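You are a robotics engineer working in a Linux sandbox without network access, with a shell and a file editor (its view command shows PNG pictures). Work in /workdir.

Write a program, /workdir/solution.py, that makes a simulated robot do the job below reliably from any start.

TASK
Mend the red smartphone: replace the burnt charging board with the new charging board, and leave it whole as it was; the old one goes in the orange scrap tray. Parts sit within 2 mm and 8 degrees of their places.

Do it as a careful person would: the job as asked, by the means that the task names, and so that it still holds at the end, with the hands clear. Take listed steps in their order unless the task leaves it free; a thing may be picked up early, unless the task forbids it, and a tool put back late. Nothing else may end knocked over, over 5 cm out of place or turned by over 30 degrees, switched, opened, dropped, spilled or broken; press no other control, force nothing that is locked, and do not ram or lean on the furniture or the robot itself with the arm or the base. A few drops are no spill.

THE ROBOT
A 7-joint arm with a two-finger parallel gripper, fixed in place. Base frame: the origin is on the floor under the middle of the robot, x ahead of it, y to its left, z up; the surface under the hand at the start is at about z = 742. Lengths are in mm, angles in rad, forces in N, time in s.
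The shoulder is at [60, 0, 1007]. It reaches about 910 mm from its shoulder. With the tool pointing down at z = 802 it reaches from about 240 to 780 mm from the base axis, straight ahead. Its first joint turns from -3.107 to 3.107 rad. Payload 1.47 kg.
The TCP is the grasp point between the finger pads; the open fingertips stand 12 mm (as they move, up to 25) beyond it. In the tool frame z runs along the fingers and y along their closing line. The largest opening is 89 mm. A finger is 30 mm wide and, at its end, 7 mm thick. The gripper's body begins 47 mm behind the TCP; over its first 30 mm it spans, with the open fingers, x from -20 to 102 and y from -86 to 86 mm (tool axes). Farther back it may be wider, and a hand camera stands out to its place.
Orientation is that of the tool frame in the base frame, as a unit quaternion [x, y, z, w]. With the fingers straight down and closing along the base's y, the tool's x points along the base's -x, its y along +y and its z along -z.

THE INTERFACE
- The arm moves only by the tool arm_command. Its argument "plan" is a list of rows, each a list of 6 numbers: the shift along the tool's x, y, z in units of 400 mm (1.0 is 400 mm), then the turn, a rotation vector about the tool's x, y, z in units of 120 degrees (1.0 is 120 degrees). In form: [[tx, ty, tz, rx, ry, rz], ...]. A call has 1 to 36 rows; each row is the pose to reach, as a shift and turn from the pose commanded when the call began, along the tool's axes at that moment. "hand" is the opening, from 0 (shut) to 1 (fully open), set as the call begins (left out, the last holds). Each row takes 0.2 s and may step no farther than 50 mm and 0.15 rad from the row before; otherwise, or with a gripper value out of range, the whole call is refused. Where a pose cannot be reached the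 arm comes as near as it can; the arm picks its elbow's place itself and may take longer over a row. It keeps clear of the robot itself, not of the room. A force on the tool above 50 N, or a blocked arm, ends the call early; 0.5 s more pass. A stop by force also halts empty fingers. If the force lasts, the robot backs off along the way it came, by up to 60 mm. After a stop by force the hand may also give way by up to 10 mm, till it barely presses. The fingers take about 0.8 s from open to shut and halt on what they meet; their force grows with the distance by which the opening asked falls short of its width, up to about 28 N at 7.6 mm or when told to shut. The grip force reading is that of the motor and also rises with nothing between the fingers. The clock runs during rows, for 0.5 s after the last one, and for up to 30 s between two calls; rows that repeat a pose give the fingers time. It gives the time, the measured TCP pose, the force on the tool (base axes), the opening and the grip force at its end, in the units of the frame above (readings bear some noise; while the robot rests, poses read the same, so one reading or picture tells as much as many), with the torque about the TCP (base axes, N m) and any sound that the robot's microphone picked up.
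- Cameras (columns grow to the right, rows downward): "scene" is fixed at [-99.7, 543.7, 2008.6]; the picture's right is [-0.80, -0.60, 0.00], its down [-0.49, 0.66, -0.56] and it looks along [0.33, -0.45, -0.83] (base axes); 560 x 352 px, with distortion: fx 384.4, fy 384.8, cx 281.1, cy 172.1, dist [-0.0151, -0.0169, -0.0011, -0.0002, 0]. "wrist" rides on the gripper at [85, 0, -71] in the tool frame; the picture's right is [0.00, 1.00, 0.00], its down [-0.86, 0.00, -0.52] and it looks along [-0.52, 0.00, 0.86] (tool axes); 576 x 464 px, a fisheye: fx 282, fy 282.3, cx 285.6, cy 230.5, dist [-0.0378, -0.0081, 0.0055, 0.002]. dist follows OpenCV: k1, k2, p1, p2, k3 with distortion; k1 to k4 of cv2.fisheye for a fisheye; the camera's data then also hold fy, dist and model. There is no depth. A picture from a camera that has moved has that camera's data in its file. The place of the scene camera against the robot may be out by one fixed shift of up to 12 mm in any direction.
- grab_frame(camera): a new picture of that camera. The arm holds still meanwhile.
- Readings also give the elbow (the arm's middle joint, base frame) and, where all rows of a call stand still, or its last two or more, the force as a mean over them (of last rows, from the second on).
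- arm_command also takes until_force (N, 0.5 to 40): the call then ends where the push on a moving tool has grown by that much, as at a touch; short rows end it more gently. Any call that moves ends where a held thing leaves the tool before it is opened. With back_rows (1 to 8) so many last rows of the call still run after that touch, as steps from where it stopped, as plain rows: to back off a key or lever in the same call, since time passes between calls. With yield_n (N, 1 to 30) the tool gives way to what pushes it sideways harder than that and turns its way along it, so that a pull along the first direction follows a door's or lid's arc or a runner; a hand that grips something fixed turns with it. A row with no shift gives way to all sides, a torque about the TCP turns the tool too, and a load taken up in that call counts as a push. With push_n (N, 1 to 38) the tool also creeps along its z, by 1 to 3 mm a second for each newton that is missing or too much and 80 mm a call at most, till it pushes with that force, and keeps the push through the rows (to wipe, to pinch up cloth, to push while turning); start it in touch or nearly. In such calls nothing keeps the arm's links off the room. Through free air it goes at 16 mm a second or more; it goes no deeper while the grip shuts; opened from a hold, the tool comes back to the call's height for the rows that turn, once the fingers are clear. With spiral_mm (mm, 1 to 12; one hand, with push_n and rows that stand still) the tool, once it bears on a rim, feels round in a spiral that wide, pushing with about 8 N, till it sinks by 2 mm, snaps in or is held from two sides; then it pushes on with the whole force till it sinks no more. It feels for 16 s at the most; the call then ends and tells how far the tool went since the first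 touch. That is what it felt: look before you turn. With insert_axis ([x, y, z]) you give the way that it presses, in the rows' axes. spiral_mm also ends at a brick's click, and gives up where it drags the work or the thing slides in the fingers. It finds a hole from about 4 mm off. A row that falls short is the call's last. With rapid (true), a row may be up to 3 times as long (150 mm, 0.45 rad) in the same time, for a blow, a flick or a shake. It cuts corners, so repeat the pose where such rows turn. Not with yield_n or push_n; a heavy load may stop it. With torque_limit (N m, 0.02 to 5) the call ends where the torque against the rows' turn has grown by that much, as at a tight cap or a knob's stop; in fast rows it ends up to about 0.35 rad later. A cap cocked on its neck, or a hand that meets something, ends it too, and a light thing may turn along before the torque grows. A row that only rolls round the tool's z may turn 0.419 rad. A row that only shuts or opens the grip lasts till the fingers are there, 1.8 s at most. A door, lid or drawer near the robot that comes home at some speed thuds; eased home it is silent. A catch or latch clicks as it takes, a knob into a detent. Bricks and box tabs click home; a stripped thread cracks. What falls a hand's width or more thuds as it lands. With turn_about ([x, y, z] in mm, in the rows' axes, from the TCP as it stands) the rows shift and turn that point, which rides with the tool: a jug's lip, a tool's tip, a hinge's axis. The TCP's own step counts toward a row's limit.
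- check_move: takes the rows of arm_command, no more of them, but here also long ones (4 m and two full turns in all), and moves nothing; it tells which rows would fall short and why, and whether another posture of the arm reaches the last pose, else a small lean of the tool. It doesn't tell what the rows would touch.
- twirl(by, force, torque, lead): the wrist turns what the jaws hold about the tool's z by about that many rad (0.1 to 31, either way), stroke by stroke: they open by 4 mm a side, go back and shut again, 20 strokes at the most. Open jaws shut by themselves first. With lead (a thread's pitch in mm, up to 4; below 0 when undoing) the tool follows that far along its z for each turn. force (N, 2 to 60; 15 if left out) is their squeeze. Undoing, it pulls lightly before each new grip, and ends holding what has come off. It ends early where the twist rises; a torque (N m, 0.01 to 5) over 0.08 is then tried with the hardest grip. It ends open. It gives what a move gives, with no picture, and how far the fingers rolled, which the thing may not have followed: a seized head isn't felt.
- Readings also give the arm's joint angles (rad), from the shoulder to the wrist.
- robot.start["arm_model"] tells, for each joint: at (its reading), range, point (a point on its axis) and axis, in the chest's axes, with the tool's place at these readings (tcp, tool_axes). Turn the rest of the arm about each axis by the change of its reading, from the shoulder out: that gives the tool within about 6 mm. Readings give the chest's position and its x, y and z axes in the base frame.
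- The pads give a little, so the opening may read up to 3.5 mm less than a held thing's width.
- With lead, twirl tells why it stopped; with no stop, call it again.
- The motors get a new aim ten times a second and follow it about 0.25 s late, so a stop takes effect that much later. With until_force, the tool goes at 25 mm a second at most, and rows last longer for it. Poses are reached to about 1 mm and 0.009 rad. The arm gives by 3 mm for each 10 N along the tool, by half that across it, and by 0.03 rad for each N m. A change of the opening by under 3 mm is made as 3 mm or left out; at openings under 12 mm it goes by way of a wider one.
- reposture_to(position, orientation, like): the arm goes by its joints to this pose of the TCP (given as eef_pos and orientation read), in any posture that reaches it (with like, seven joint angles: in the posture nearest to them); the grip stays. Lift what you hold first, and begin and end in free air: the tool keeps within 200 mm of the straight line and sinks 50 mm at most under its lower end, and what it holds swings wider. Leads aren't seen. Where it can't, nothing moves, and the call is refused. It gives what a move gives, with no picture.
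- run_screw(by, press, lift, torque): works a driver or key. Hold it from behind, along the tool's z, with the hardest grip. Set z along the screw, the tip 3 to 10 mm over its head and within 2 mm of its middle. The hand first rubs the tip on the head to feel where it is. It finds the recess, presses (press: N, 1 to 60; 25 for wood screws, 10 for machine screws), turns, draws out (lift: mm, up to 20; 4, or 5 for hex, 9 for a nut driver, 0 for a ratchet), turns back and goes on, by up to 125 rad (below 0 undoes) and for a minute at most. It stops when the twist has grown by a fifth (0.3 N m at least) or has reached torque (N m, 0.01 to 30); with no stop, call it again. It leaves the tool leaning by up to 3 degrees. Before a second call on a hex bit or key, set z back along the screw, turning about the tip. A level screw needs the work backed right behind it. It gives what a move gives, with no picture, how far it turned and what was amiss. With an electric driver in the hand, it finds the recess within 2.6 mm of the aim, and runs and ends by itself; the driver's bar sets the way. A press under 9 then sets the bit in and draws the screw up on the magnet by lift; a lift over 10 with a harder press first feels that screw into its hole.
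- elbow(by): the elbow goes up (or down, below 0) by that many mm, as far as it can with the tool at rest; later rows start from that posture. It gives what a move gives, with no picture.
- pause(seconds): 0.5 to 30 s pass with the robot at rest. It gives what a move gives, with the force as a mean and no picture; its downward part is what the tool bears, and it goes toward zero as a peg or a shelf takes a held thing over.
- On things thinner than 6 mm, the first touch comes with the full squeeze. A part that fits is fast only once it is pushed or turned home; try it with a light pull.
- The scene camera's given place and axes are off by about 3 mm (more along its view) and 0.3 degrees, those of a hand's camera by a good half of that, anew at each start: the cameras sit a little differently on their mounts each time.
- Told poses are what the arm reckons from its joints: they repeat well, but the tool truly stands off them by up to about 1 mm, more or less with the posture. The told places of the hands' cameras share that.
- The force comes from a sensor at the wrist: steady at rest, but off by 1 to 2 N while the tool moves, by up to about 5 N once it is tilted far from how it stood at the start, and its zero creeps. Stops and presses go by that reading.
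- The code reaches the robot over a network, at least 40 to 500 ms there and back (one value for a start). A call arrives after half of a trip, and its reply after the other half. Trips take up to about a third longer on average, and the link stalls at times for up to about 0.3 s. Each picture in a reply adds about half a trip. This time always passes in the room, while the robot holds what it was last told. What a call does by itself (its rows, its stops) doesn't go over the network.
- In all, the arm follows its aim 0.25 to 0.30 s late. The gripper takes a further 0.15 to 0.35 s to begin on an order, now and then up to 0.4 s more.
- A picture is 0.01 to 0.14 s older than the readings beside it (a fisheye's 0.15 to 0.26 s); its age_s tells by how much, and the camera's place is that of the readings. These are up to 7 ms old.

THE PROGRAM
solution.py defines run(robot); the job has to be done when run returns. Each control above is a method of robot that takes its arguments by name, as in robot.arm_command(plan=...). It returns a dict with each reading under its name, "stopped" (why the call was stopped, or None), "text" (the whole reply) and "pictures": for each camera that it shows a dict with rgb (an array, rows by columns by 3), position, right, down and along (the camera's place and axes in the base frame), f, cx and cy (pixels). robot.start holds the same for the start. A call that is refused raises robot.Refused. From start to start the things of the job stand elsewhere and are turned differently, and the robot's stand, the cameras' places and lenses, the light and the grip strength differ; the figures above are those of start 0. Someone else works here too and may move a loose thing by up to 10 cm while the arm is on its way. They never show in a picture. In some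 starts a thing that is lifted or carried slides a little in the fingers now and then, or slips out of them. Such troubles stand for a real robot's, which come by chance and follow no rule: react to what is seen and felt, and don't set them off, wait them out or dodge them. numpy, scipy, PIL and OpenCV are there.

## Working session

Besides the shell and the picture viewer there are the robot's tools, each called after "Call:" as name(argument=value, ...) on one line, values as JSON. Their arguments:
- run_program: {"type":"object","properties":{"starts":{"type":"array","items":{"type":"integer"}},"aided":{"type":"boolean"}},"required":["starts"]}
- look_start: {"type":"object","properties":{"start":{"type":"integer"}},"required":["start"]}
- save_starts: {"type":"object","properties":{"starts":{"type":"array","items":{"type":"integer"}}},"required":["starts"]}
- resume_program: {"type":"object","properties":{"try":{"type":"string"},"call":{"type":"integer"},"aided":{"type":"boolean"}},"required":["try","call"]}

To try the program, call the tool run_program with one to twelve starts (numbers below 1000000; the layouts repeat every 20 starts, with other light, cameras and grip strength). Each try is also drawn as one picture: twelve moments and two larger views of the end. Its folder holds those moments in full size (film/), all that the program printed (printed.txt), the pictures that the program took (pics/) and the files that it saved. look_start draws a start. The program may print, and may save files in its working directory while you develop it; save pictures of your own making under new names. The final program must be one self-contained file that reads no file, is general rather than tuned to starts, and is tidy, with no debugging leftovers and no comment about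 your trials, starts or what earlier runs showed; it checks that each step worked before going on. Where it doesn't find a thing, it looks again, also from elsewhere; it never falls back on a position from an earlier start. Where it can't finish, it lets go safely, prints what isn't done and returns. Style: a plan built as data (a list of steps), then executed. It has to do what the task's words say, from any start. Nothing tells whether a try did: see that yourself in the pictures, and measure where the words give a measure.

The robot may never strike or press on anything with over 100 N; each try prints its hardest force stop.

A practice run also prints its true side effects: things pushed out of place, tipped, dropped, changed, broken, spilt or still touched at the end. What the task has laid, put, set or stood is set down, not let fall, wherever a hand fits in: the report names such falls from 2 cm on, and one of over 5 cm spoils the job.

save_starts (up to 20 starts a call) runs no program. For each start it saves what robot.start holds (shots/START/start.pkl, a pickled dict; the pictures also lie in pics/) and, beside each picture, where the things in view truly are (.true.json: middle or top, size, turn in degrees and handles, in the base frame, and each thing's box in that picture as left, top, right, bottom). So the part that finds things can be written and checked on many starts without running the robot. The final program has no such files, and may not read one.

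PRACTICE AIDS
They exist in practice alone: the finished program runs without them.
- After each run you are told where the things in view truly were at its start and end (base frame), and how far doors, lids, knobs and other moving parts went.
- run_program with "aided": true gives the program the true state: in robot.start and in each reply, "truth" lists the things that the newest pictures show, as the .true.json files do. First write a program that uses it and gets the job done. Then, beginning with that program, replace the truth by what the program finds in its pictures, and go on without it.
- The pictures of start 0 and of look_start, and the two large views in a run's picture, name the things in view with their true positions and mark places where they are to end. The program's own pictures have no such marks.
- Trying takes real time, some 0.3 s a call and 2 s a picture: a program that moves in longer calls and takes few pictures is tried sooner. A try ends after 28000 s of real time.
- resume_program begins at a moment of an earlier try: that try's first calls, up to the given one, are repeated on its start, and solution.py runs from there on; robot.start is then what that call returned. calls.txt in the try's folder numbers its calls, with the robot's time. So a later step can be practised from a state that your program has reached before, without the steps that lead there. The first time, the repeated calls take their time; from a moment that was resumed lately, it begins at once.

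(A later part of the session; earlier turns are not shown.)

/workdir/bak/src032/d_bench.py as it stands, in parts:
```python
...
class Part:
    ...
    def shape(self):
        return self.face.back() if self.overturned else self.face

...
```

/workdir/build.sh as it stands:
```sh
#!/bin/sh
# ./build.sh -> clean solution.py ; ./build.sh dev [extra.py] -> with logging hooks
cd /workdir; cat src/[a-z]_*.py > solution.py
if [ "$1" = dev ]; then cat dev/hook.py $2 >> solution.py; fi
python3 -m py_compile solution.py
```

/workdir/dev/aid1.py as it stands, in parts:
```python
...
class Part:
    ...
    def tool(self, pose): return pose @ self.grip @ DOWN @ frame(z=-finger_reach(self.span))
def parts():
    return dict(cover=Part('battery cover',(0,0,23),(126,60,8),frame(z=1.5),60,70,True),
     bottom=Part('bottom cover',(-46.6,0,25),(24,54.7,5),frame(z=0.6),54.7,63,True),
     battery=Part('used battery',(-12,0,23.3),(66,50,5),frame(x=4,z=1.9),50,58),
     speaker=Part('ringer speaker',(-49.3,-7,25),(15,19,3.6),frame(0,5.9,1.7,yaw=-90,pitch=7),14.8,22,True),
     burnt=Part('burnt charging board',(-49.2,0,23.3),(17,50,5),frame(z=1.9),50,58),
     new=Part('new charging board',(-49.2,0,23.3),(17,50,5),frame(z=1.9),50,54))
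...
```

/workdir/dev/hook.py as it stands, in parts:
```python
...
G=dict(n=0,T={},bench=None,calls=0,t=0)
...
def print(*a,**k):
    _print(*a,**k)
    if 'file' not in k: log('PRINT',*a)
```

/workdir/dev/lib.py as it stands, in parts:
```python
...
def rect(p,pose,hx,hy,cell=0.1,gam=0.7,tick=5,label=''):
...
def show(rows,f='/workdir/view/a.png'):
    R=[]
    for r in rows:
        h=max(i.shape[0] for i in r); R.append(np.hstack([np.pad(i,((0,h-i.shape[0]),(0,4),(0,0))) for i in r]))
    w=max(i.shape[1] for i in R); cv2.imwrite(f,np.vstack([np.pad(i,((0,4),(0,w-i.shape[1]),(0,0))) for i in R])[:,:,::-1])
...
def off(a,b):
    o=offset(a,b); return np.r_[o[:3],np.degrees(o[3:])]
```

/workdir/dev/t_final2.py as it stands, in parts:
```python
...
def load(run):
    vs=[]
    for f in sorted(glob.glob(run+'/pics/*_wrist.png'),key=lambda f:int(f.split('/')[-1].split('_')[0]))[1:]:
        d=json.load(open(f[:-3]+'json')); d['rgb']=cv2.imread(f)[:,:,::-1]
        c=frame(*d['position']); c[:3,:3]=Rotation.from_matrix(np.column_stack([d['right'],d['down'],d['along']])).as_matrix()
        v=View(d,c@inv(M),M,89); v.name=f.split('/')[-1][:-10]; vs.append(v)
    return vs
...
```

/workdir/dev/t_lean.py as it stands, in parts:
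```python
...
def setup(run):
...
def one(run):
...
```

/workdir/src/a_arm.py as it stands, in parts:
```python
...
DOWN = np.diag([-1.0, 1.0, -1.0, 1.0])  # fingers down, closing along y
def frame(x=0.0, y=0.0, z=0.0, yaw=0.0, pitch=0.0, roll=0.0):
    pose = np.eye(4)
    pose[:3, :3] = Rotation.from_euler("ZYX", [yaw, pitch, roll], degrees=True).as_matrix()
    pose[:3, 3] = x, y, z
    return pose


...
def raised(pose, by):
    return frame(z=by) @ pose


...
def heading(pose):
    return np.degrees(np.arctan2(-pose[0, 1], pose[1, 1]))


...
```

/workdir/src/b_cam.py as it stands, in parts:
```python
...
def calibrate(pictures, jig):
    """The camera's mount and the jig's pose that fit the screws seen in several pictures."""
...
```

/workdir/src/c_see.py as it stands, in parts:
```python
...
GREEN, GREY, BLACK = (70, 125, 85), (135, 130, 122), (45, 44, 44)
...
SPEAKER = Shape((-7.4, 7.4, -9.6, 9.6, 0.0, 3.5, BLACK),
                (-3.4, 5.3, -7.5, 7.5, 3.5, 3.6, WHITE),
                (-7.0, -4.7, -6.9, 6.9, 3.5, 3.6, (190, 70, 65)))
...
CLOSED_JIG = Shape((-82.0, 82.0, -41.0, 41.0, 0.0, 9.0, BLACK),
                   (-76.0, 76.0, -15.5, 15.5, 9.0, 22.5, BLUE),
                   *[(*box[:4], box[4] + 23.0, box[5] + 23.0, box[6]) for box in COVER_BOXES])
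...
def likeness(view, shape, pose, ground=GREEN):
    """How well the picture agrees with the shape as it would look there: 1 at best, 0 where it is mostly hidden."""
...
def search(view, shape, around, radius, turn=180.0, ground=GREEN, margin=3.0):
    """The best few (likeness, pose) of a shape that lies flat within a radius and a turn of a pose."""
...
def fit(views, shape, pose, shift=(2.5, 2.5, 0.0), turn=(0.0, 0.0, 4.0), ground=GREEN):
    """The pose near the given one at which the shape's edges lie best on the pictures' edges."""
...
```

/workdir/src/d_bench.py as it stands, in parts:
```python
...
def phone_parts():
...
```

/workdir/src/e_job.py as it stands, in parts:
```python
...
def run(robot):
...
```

View /workdir/view/inner1.png

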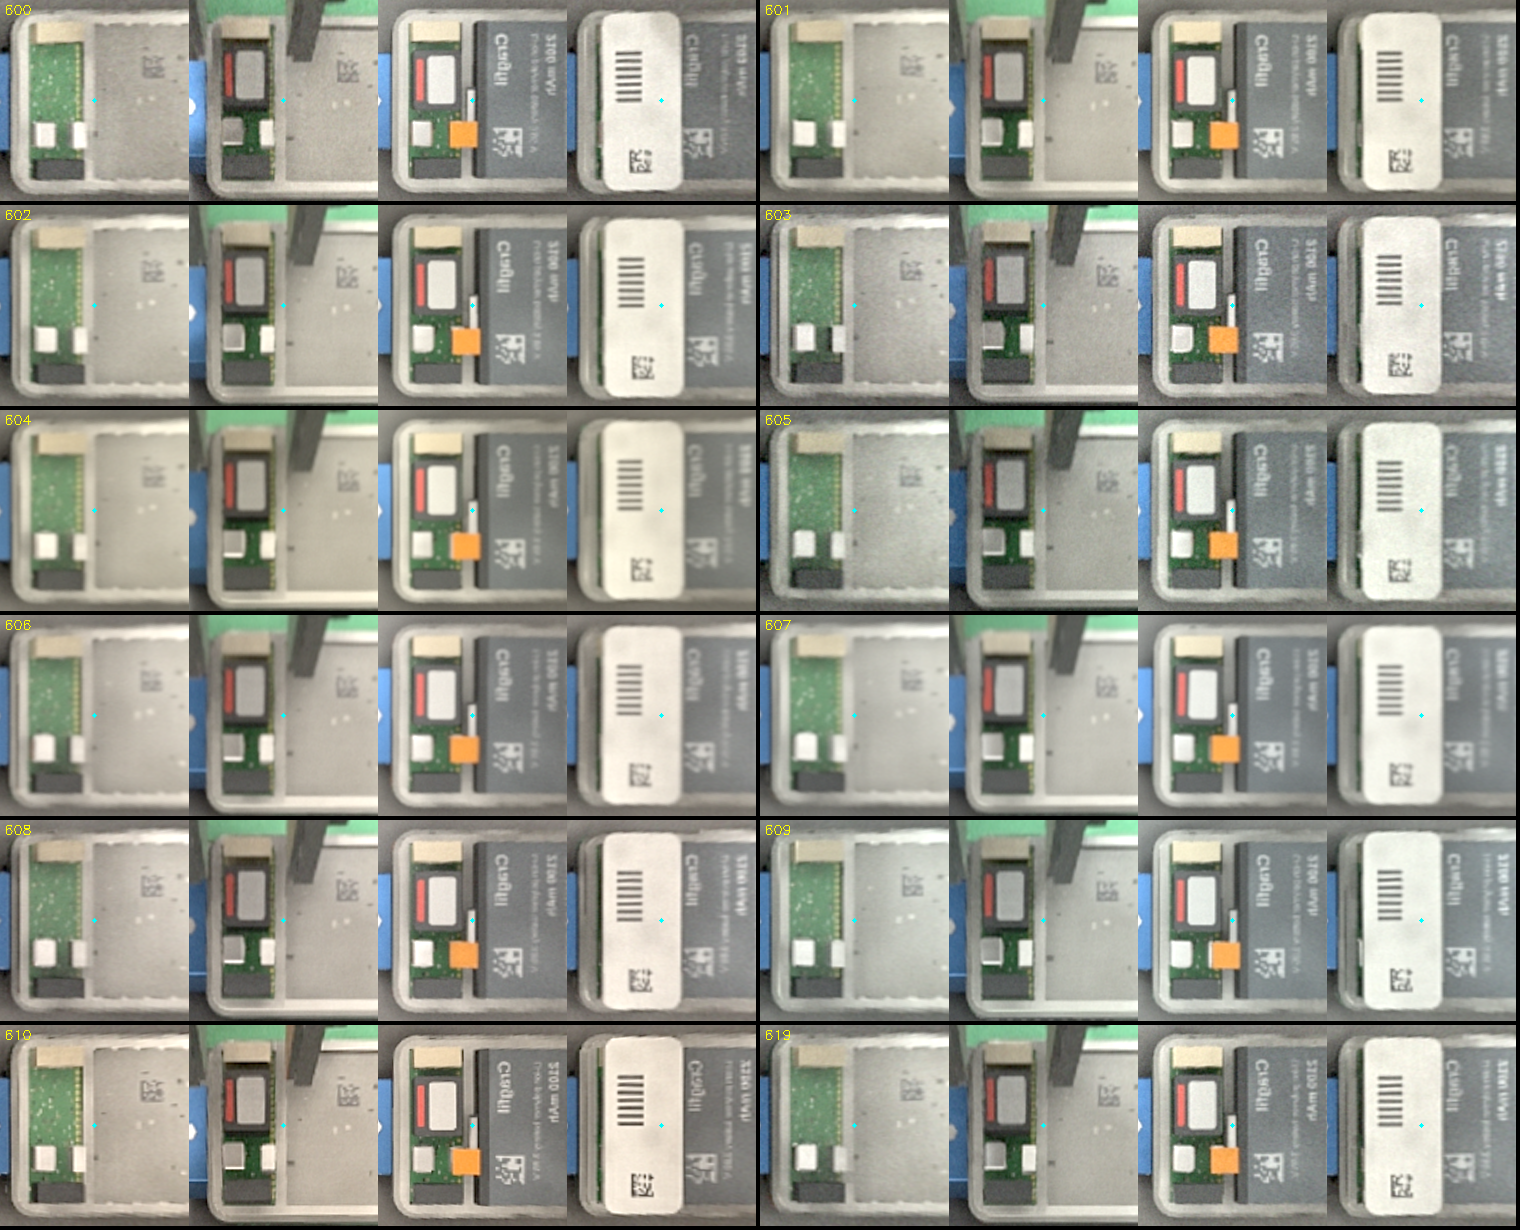

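View /workdir/view/inner2.png

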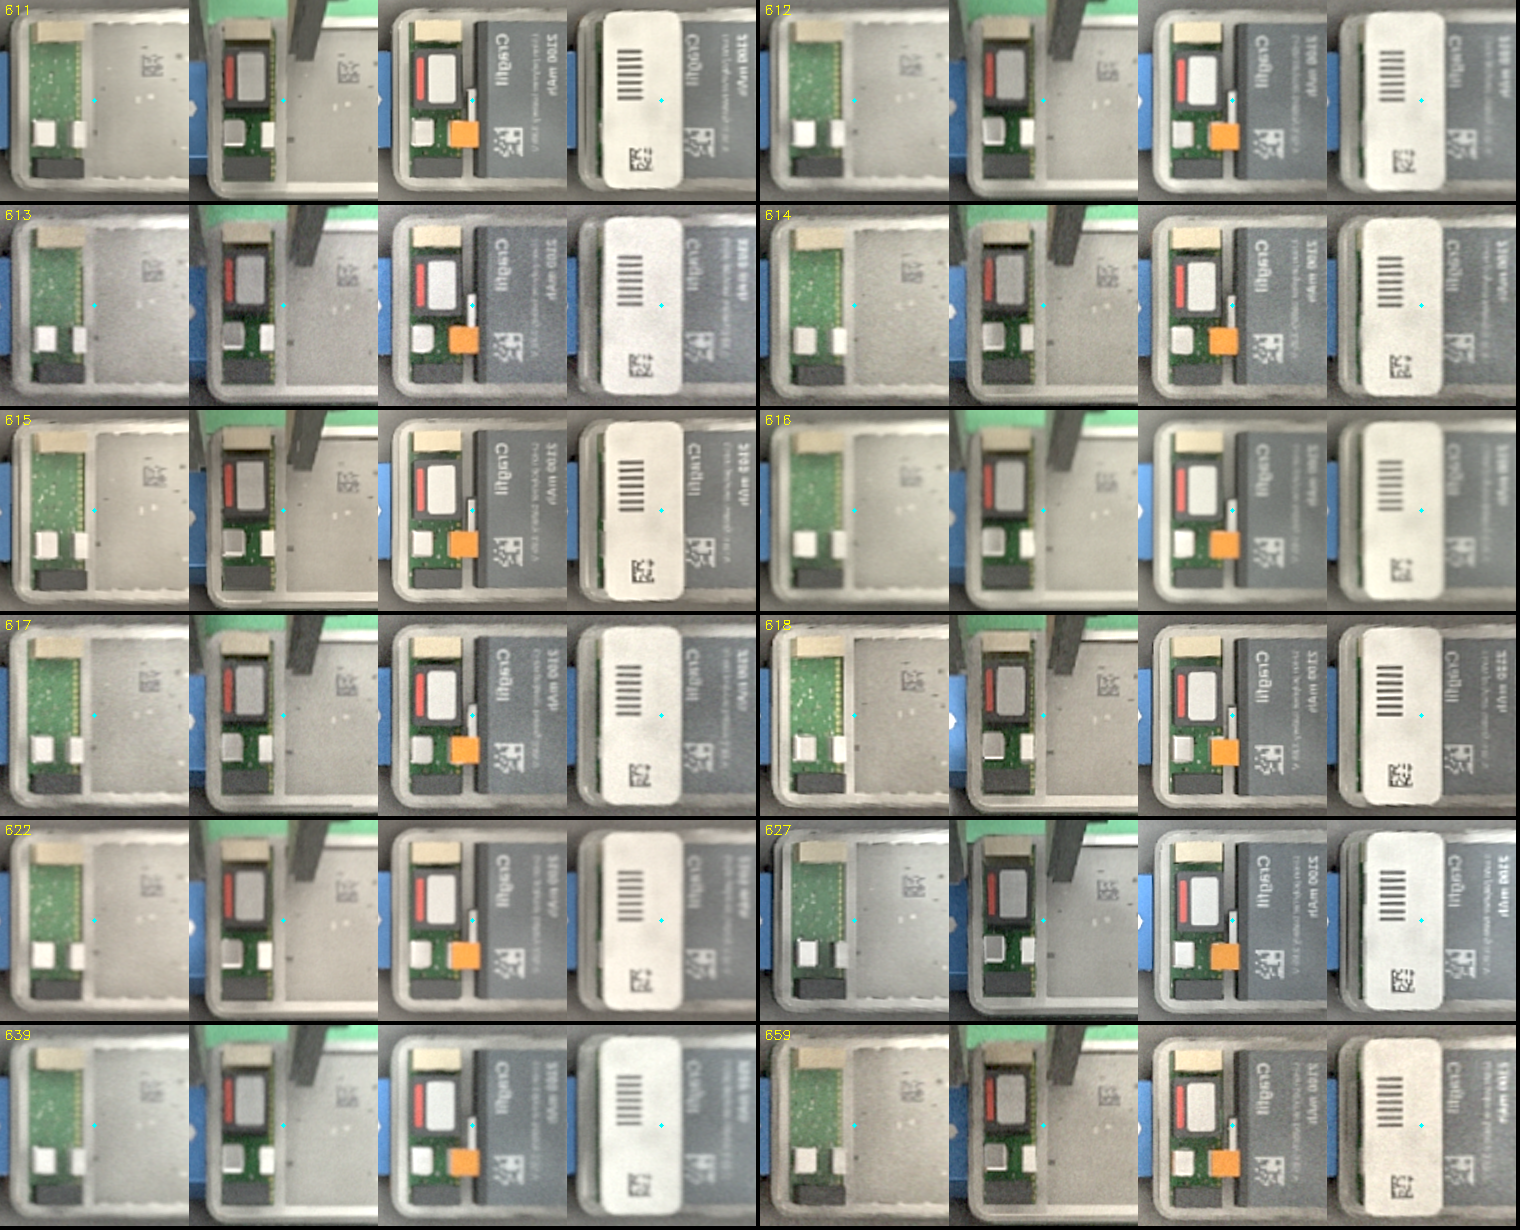

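```bash
cd /workdir/dev && cat > t_614.py <<'EOF'
exec(open('t_lean.py').read().split("def one(run)")[0])
vs,b=setup('../runs/049_start614'); jig=b.jig; p=b.parts['speaker']; seat=jig@p.seat; T=[]
for v in vs[9:]:
    l=(inv(jig)@v.tool)[:3,3]; k=likeness(v,p.shape,seat,GREY)
    if k>.55 and l[2]<80:
        print(v.name,np.round(l),round(heading(v.tool@DOWN)),round(k,2),off(seat,fit([v],p.shape,seat,ground=GREY))[[0,1,5]],off(seat,fit([v],p.shape,seat,(1.2,1.2,0),ground=GREY))[[0,1,5]])
        im=rect(v,raised(seat,p.shape.height),14,16,.1,tick=500,label=v.name)
        hx,hy=p.shape.half; H,W=im.shape[:2]
        cv2.rectangle(im,(int(W//2-hx*10),int(H//2-hy*10)),(int(W//2+hx*10),int(H//2+hy*10)),(0,255,255),1); T.append(im)
show([T[i:i+5] for i in range(0,len(T),5)])
EOF
python3 t_614.py
```

```text
085 [-37.  71.  65.] -90 0.72 [-0.08 -1.2   0.3 ] [-0.07 -1.22  0.45]
096 [-38.  60.  64.] -90 0.74 [-0.03 -0.79  0.14] [-0.03 -0.78  0.13]
280 [-50. -17.  65.] -90 0.73 [ 0.34 -2.07  1.14] [ 0.31 -0.19  1.17]
299 [-7. -0. 57.] 0 0.57 [0.79 0.72 0.65] [0.78 0.72 0.65]
306 [-2.  0. 64.] 0 0.61 [ 0.63  0.86 -0.1 ] [ 0.63  0.88 -0.07]
310 [-37.  59.  65.] -90 0.74 [-0.21 -2.69 -0.44] [-0.21 -2.67 -0.46]
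327 [-46.  -0.  57.] 0 0.56 [ 0.42 -1.56 -4.  ] [ 0.48 -1.55 -3.08]
```

View /workdir/view/a.png

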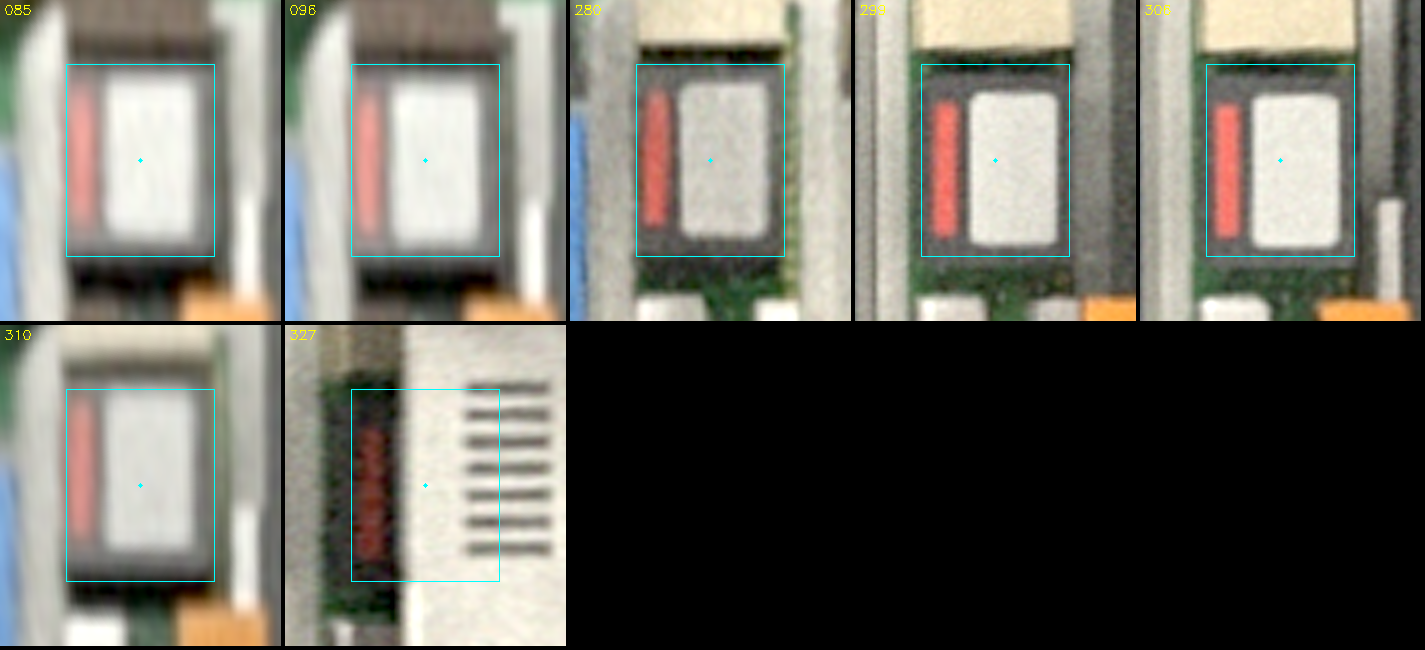

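```bash
cd /workdir/dev && cat > t_3d.py <<'EOF'
exec(open('t_final2.py').read().split("if __name__")[0])
def one(run):
    vs=load(run)
    s,jig=search(vs[0],CLOSED_JIG,frame(520,370,742),130,10,margin=10)[0]
    jig=frame(round((jig[0,3]-20)/50)*50+20,round(jig[1,3]/50)*50,742)
    loc=[(inv(jig)@v.tool)[:3,3] for v in vs]
    over=[i for i,l in enumerate(loc) if l[2]>215 and abs(l[0]+40)<8 and abs(l[1]-20)<8]
    jig=raised(jig,np.median([loc[i][2] for i in over])-225)
    mount,jig=calibrate(vs[2:8],fit(vs[2:8],CLOSED_JIG,jig,(5,5,0),(0,0,4)))
    for v in vs: v.mount=mount
    P=phone_parts(); p=P['speaker']; seat=jig@p.seat; loc=[(inv(jig)@v.tool)[:3,3] for v in vs]
    first=max(i for i,l in enumerate(loc) if i>8 and abs(l[0]+51)<6 and abs(l[1]+17)<6 and 60<l[2]<68)
    V=[v for i,v in enumerate(vs) if i>=first and 60<loc[i][2]<80 and norm(loc[i][:2]-[-50,0])<90 and likeness(v,p.shape,seat,GREY)>.5]
    o=off(seat,fit(V,p.shape,seat,(2.5,2.5,2.5),(0,0,4),ground=GREY))
    return f'{run[-3:]} views {len(V)} {o[[0,1,2,5]]} dist {norm(o[:3]):.1f}'
for r in Pool(2).imap(one,sorted(glob.glob('/workdir/runs/04[89]_*'))): print(r)
EOF
python3 t_3d.py
```

```text
600 views 3 [ 0.37  0.39  0.47 -0.09] dist 0.7
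601 views 3 [ 0.16  0.75  1.03 -0.3 ] dist 1.3
602 views 3 [ 0.41  0.44  0.84 -0.26] dist 1.0
603 views 2 [0.41 0.46 0.84 0.1 ] dist 1.0
604 views 3 [ 0.43  0.64  0.79 -0.09] dist 1.1
605 views 2 [ 0.33  0.   -0.13 -0.42] dist 0.4
606 views 2 [0.44 0.71 0.4  0.74] dist 0.9
607 views 2 [0.15 0.63 2.33 0.73] dist 2.4
608 views 3 [ 0.72  0.77  0.49 -0.15] dist 1.2
609 views 3 [0.41 0.66 0.28 0.57] dist 0.8
610 views 2 [0.58 0.89 0.92 0.2 ] dist 1.4
619 views 3 [ 0.66  0.57  1.09 -0.6 ] dist 1.4
611 views 3 [0.7  0.04 0.15 0.16] dist 0.7
612 views 2 [0.49 0.63 0.93 0.99] dist 1.2
613 views 3 [ 0.39  0.57  1.07 -0.07] dist 1.3
614 views 3 [ 0.1  -0.18  1.71 -0.77] dist 1.7
615 views 2 [ 0.42  0.54  0.43 -0.7 ] dist 0.8
616 views 7 [0.41 0.61 0.91 0.42] dist 1.2
617 views 2 [0.18 0.71 1.32 0.67] dist 1.5
618 views 2 [ 0.5   0.96  0.8  -0.01] dist 1.3
622 views 4 [0.29 0.25 0.9  0.01] dist 1.0
627 views 1 [ 1.32 -1.   -0.78 -0.16] dist 1.8
639 views 5 [ 0.32 -1.01 -0.17 -0.48] dist 1.1
659 views 3 [ 0.27  1.3   1.03 -0.95] dist 1.7
```

```bash
cd /workdir/dev && cat > t_call.py <<'EOF'
exec(open('t_lean.py').read().split("def one(run)")[0])
for r in ('049_start614','048_start607'):
    vs,b=setup('../runs/'+r); G=[l.split()[0] for l in open(f'../runs/{r}/calls.txt') if 'grab_frame' in l]
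    i=max(i for i,v in enumerate(vs) if norm((inv(b.jig)@v.tool)[:3,3]-[-2,0,64])<6)
    first=[k for k,v in enumerate(vs) if k>8 and likeness(v,SPEAKER,b.jig@b.parts['speaker'].seat,GREY)>.45][0]
    print(r,len(G),len(vs),vs[i].name,'call',G[i],'| before removal',vs[first].name,G[first])
EOF
python3 t_call.py; cd ..; cat > solution.py <<'EOF'
def run(robot):
    for thing in robot.grab_frame(camera="wrist").get("truth", []):
        print(thing)
EOF
grep -l "ringer" -r shots runs/0[12]*/printed.txt 2>/dev/null | head -3
```

```text
049_start614 60 60 306 call 267 | before removal 085 67
048_start607 58 58 298 call 259 | before removal 092 74
runs/010_start1/printed.txt
runs/011_start1/printed.txt
runs/012_start1/printed.txt
```

Call:
resume_program(try="runs/049_start614", call=267, aided=true)

```text
start 614: the program ran to its end; ended at 463 s after 1 calls; force stops 0; side effects: none; picture: runs/050_start614/film.png
truly, at the start (base frame, mm): new charging board middle [568.0, 138.0, 744.0], turned -96.0 degrees; battery cover middle [570.0, 300.0, 769.0], turned -90.0 degrees; orange scrap tray top [461.0, 203.0, 746.0], turned 161.0 degrees; scrap tray middle [461.0, 203.0, 752.0], turned 161.0 degrees
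truly, at the end (base frame, mm): new charging board middle [521.0, 300.0, 768.0], turned -91.0 degrees; used battery middle [558.0, 300.0, 768.0], turned -90.0 degrees; ringer speaker middle [520.0, 293.0, 769.0], turned -90.0 degrees; bottom cover middle [532.0, 369.0, 744.0], turned -180.0 degrees; battery cover middle [432.0, 333.0, 746.0], turned 0.0 degrees; burnt charging board middle [460.0, 203.0, 748.0], turned 161.0 degrees; orange scrap tray top [461.0, 203.0, 746.0], turned 161.0 degrees; scrap tray middle [461.0, 203.0, 752.0], turned 161.0 degrees; white plug middle [544.0, 42.0, 746.0], turned 0.0 degrees; black plug middle [496.0, 44.0, 748.0], turned 0.0 degrees; yellow plug middle [448.0, 44.0, 748.0], turned 0.0 degrees; leaflet middle [858.0, 367.0, 873.0], turned -96.0 degrees; red plug middle [400.0, 44.0, 748.0], turned 0.0 degrees
{'name': 'new charging board', 'centre': [521.0, 300.0, 768.0], 'size': [50.0, 17.0, 5.0], 'yaw': -91.0, 'tilt': 0, 'foot_top_z': [765.0, 770.0]}
{'name': 'used battery', 'centre': [558.0, 300.0, 768.0], 'size': [50.0, 66.0, 5.0], 'yaw': -90.0, 'tilt': 0, 'foot_top_z': [765.0, 770.0]}
{'name': 'ringer speaker', 'centre': [520.0, 293.0, 769.0], 'size': [19.0, 15.0, 4.0], 'yaw': -90.0, 'tilt': 0, 'foot_top_z': [767.0, 770.0]}
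{'name': 'bottom cover', 'centre': [532.0, 369.0, 744.0], 'size': [55.0, 24.0, 5.0], 'yaw': -180.0, 'tilt': 0, 'foot_top_z': [742.0, 747.0]}
{'name': 'battery cover', 'centre': [432.0, 333.0, 746.0], 'size': [60.0, 126.0, 8.0], 'yaw': 0.0, 'tilt': 0, 'foot_top_z': [742.0, 750.0]}
{'name': 'burnt charging board', 'centre': [460.0, 203.0, 748.0], 'size': [50.0, 17.0, 5.0], 'yaw': 161.0, 'tilt': 0, 'foot_top_z': [746.0, 751.0]}
{'name': 'orange scrap tray', 'top': [461.0, 203.0, 746.0], 'size': [100.0, 76.0], 'yaw': 161.0}
{'name': 'scrap tray', 'centre': [461.0, 203.0, 752.0], 'size': [110.0, 85.0, 20.0], 'yaw': 161.0, 'tilt': 0, 'foot_top_z': [742.0, 762.0]}
{'name': 'white plug', 'centre': [544.0, 42.0, 746.0], 'size': [16.0, 8.0, 45.0], 'yaw': 0.0, 'tilt': 90, 'foot_top_z': [742.0, 750.0]}
{'name': 'black plug', 'centre': [496.0, 44.0, 748.0], 'size': [12.0, 12.0, 50.0], 'yaw': 0.0, 'tilt': 90, 'foot_top_z': [741.0, 754.0]}
{'name': 'yellow plug', 'centre': [448.0, 44.0, 748.0], 'size': [12.0, 12.0, 50.0], 'yaw': 0.0, 'tilt': 90, 'foot_top_z': [741.0, 754.0]}
{'name': 'leaflet', 'centre': [858.0, 367.0, 873.0], 'size': [420.0, 193.0, 265.0], 'yaw': -96.0, 'tilt': 0, 'foot_top_z': [740.0, 1005.0]}
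{'name': 'red plug', 'centre': [400.0, 44.0, 748.0], 'size': [12.0, 12.0, 50.0], 'yaw': 0.0, 'tilt': 90, 'foot_top_z': [741.0, 754.0]}
```

Call:
resume_program(try="runs/048_start607", call=259, aided=true)

```text
start 607: the program ran to its end; ended at 464 s after 1 calls; force stops 0; side effects: none; picture: runs/051_start607/film.png
truly, at the start (base frame, mm): new charging board middle [663.0, 246.0, 744.0], turned -105.0 degrees; battery cover middle [620.0, 400.0, 769.0], turned -90.0 degrees; orange scrap tray top [554.0, 269.0, 746.0], turned -99.0 degrees
truly, at the end (base frame, mm): new charging board middle [571.0, 400.0, 768.0], turned -90.0 degrees; used battery middle [608.0, 400.0, 768.0], turned -89.0 degrees; ringer speaker middle [570.0, 393.0, 769.0], turned -89.0 degrees; bottom cover middle [478.0, 287.0, 744.0], turned -90.0 degrees; battery cover middle [482.0, 406.0, 746.0], turned 180.0 degrees; burnt charging board middle [552.0, 270.0, 748.0], turned -99.0 degrees; orange scrap tray top [554.0, 269.0, 746.0], turned -99.0 degrees; scrap tray middle [554.0, 269.0, 752.0], turned -99.0 degrees; white plug middle [594.0, 142.0, 746.0], turned 0.0 degrees; black plug middle [546.0, 144.0, 748.0], turned 0.0 degrees; yellow plug middle [498.0, 144.0, 748.0], turned 0.0 degrees; leaflet middle [889.0, 557.0, 873.0], turned -87.0 degrees; red plug middle [450.0, 144.0, 748.0], turned 0.0 degrees
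{'name': 'new charging board', 'centre': [571.0, 400.0, 768.0], 'size': [50.0, 17.0, 5.0], 'yaw': -90.0, 'tilt': 0, 'foot_top_z': [765.0, 770.0]}
{'name': 'used battery', 'centre': [608.0, 400.0, 768.0], 'size': [50.0, 66.0, 5.0], 'yaw': -89.0, 'tilt': 0, 'foot_top_z': [765.0, 770.0]}
{'name': 'ringer speaker', 'centre': [570.0, 393.0, 769.0], 'size': [19.0, 15.0, 4.0], 'yaw': -89.0, 'tilt': 0, 'foot_top_z': [767.0, 770.0]}
{'name': 'bottom cover', 'centre': [478.0, 287.0, 744.0], 'size': [55.0, 24.0, 5.0], 'yaw': -90.0, 'tilt': 0, 'foot_top_z': [742.0, 747.0]}
{'name': 'battery cover', 'centre': [482.0, 406.0, 746.0], 'size': [60.0, 126.0, 8.0], 'yaw': 180.0, 'tilt': 0, 'foot_top_z': [742.0, 750.0]}
{'name': 'burnt charging board', 'centre': [552.0, 270.0, 748.0], 'size': [50.0, 17.0, 5.0], 'yaw': -99.0, 'tilt': 0, 'foot_top_z': [746.0, 751.0]}
{'name': 'orange scrap tray', 'top': [554.0, 269.0, 746.0], 'size': [100.0, 76.0], 'yaw': -99.0}
{'name': 'scrap tray', 'centre': [554.0, 269.0, 752.0], 'size': [110.0, 85.0, 20.0], 'yaw': -99.0, 'tilt': 0, 'foot_top_z': [742.0, 762.0]}
{'name': 'white plug', 'centre': [594.0, 142.0, 746.0], 'size': [16.0, 8.0, 45.0], 'yaw': 0.0, 'tilt': 90, 'foot_top_z': [742.0, 750.0]}
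{'name': 'black plug', 'centre': [546.0, 144.0, 748.0], 'size': [12.0, 12.0, 50.0], 'yaw': 0.0, 'tilt': 90, 'foot_top_z': [741.0, 754.0]}
{'name': 'yellow plug', 'centre': [498.0, 144.0, 748.0], 'size': [12.0, 12.0, 50.0], 'yaw': 0.0, 'tilt': 90, 'foot_top_z': [741.0, 754.0]}
{'name': 'leaflet', 'centre': [889.0, 557.0, 873.0], 'size': [420.0, 193.0, 265.0], 'yaw': -87.0, 'tilt': 0, 'foot_top_z': [740.0, 1005.0]}
{'name': 'red plug', 'centre': [450.0, 144.0, 748.0], 'size': [12.0, 12.0, 50.0], 'yaw': 0.0, 'tilt': 90, 'foot_top_z': [741.0, 754.0]}
```

```bash
cd /workdir && ./build.sh && md5sum solution.py bak/solution_048.py runs/049_start627/solution.py; grep -h "ringer" runs/010_start1/printed.txt | head -3 | cut -c1-600
```

```text
4397336ebdb7f08a5306fcd940431037  solution.py
4397336ebdb7f08a5306fcd940431037  bak/solution_048.py
4397336ebdb7f08a5306fcd940431037  runs/049_start627/solution.py
TRUTH [('ringer speaker', [420.0, 293.0, 769.0], -90.0, 0, [767.0, 770.0]), ('burnt charging board', [420.0, 300.0, 768.0], -90.0, 0, [765.0, 770.0])]
```

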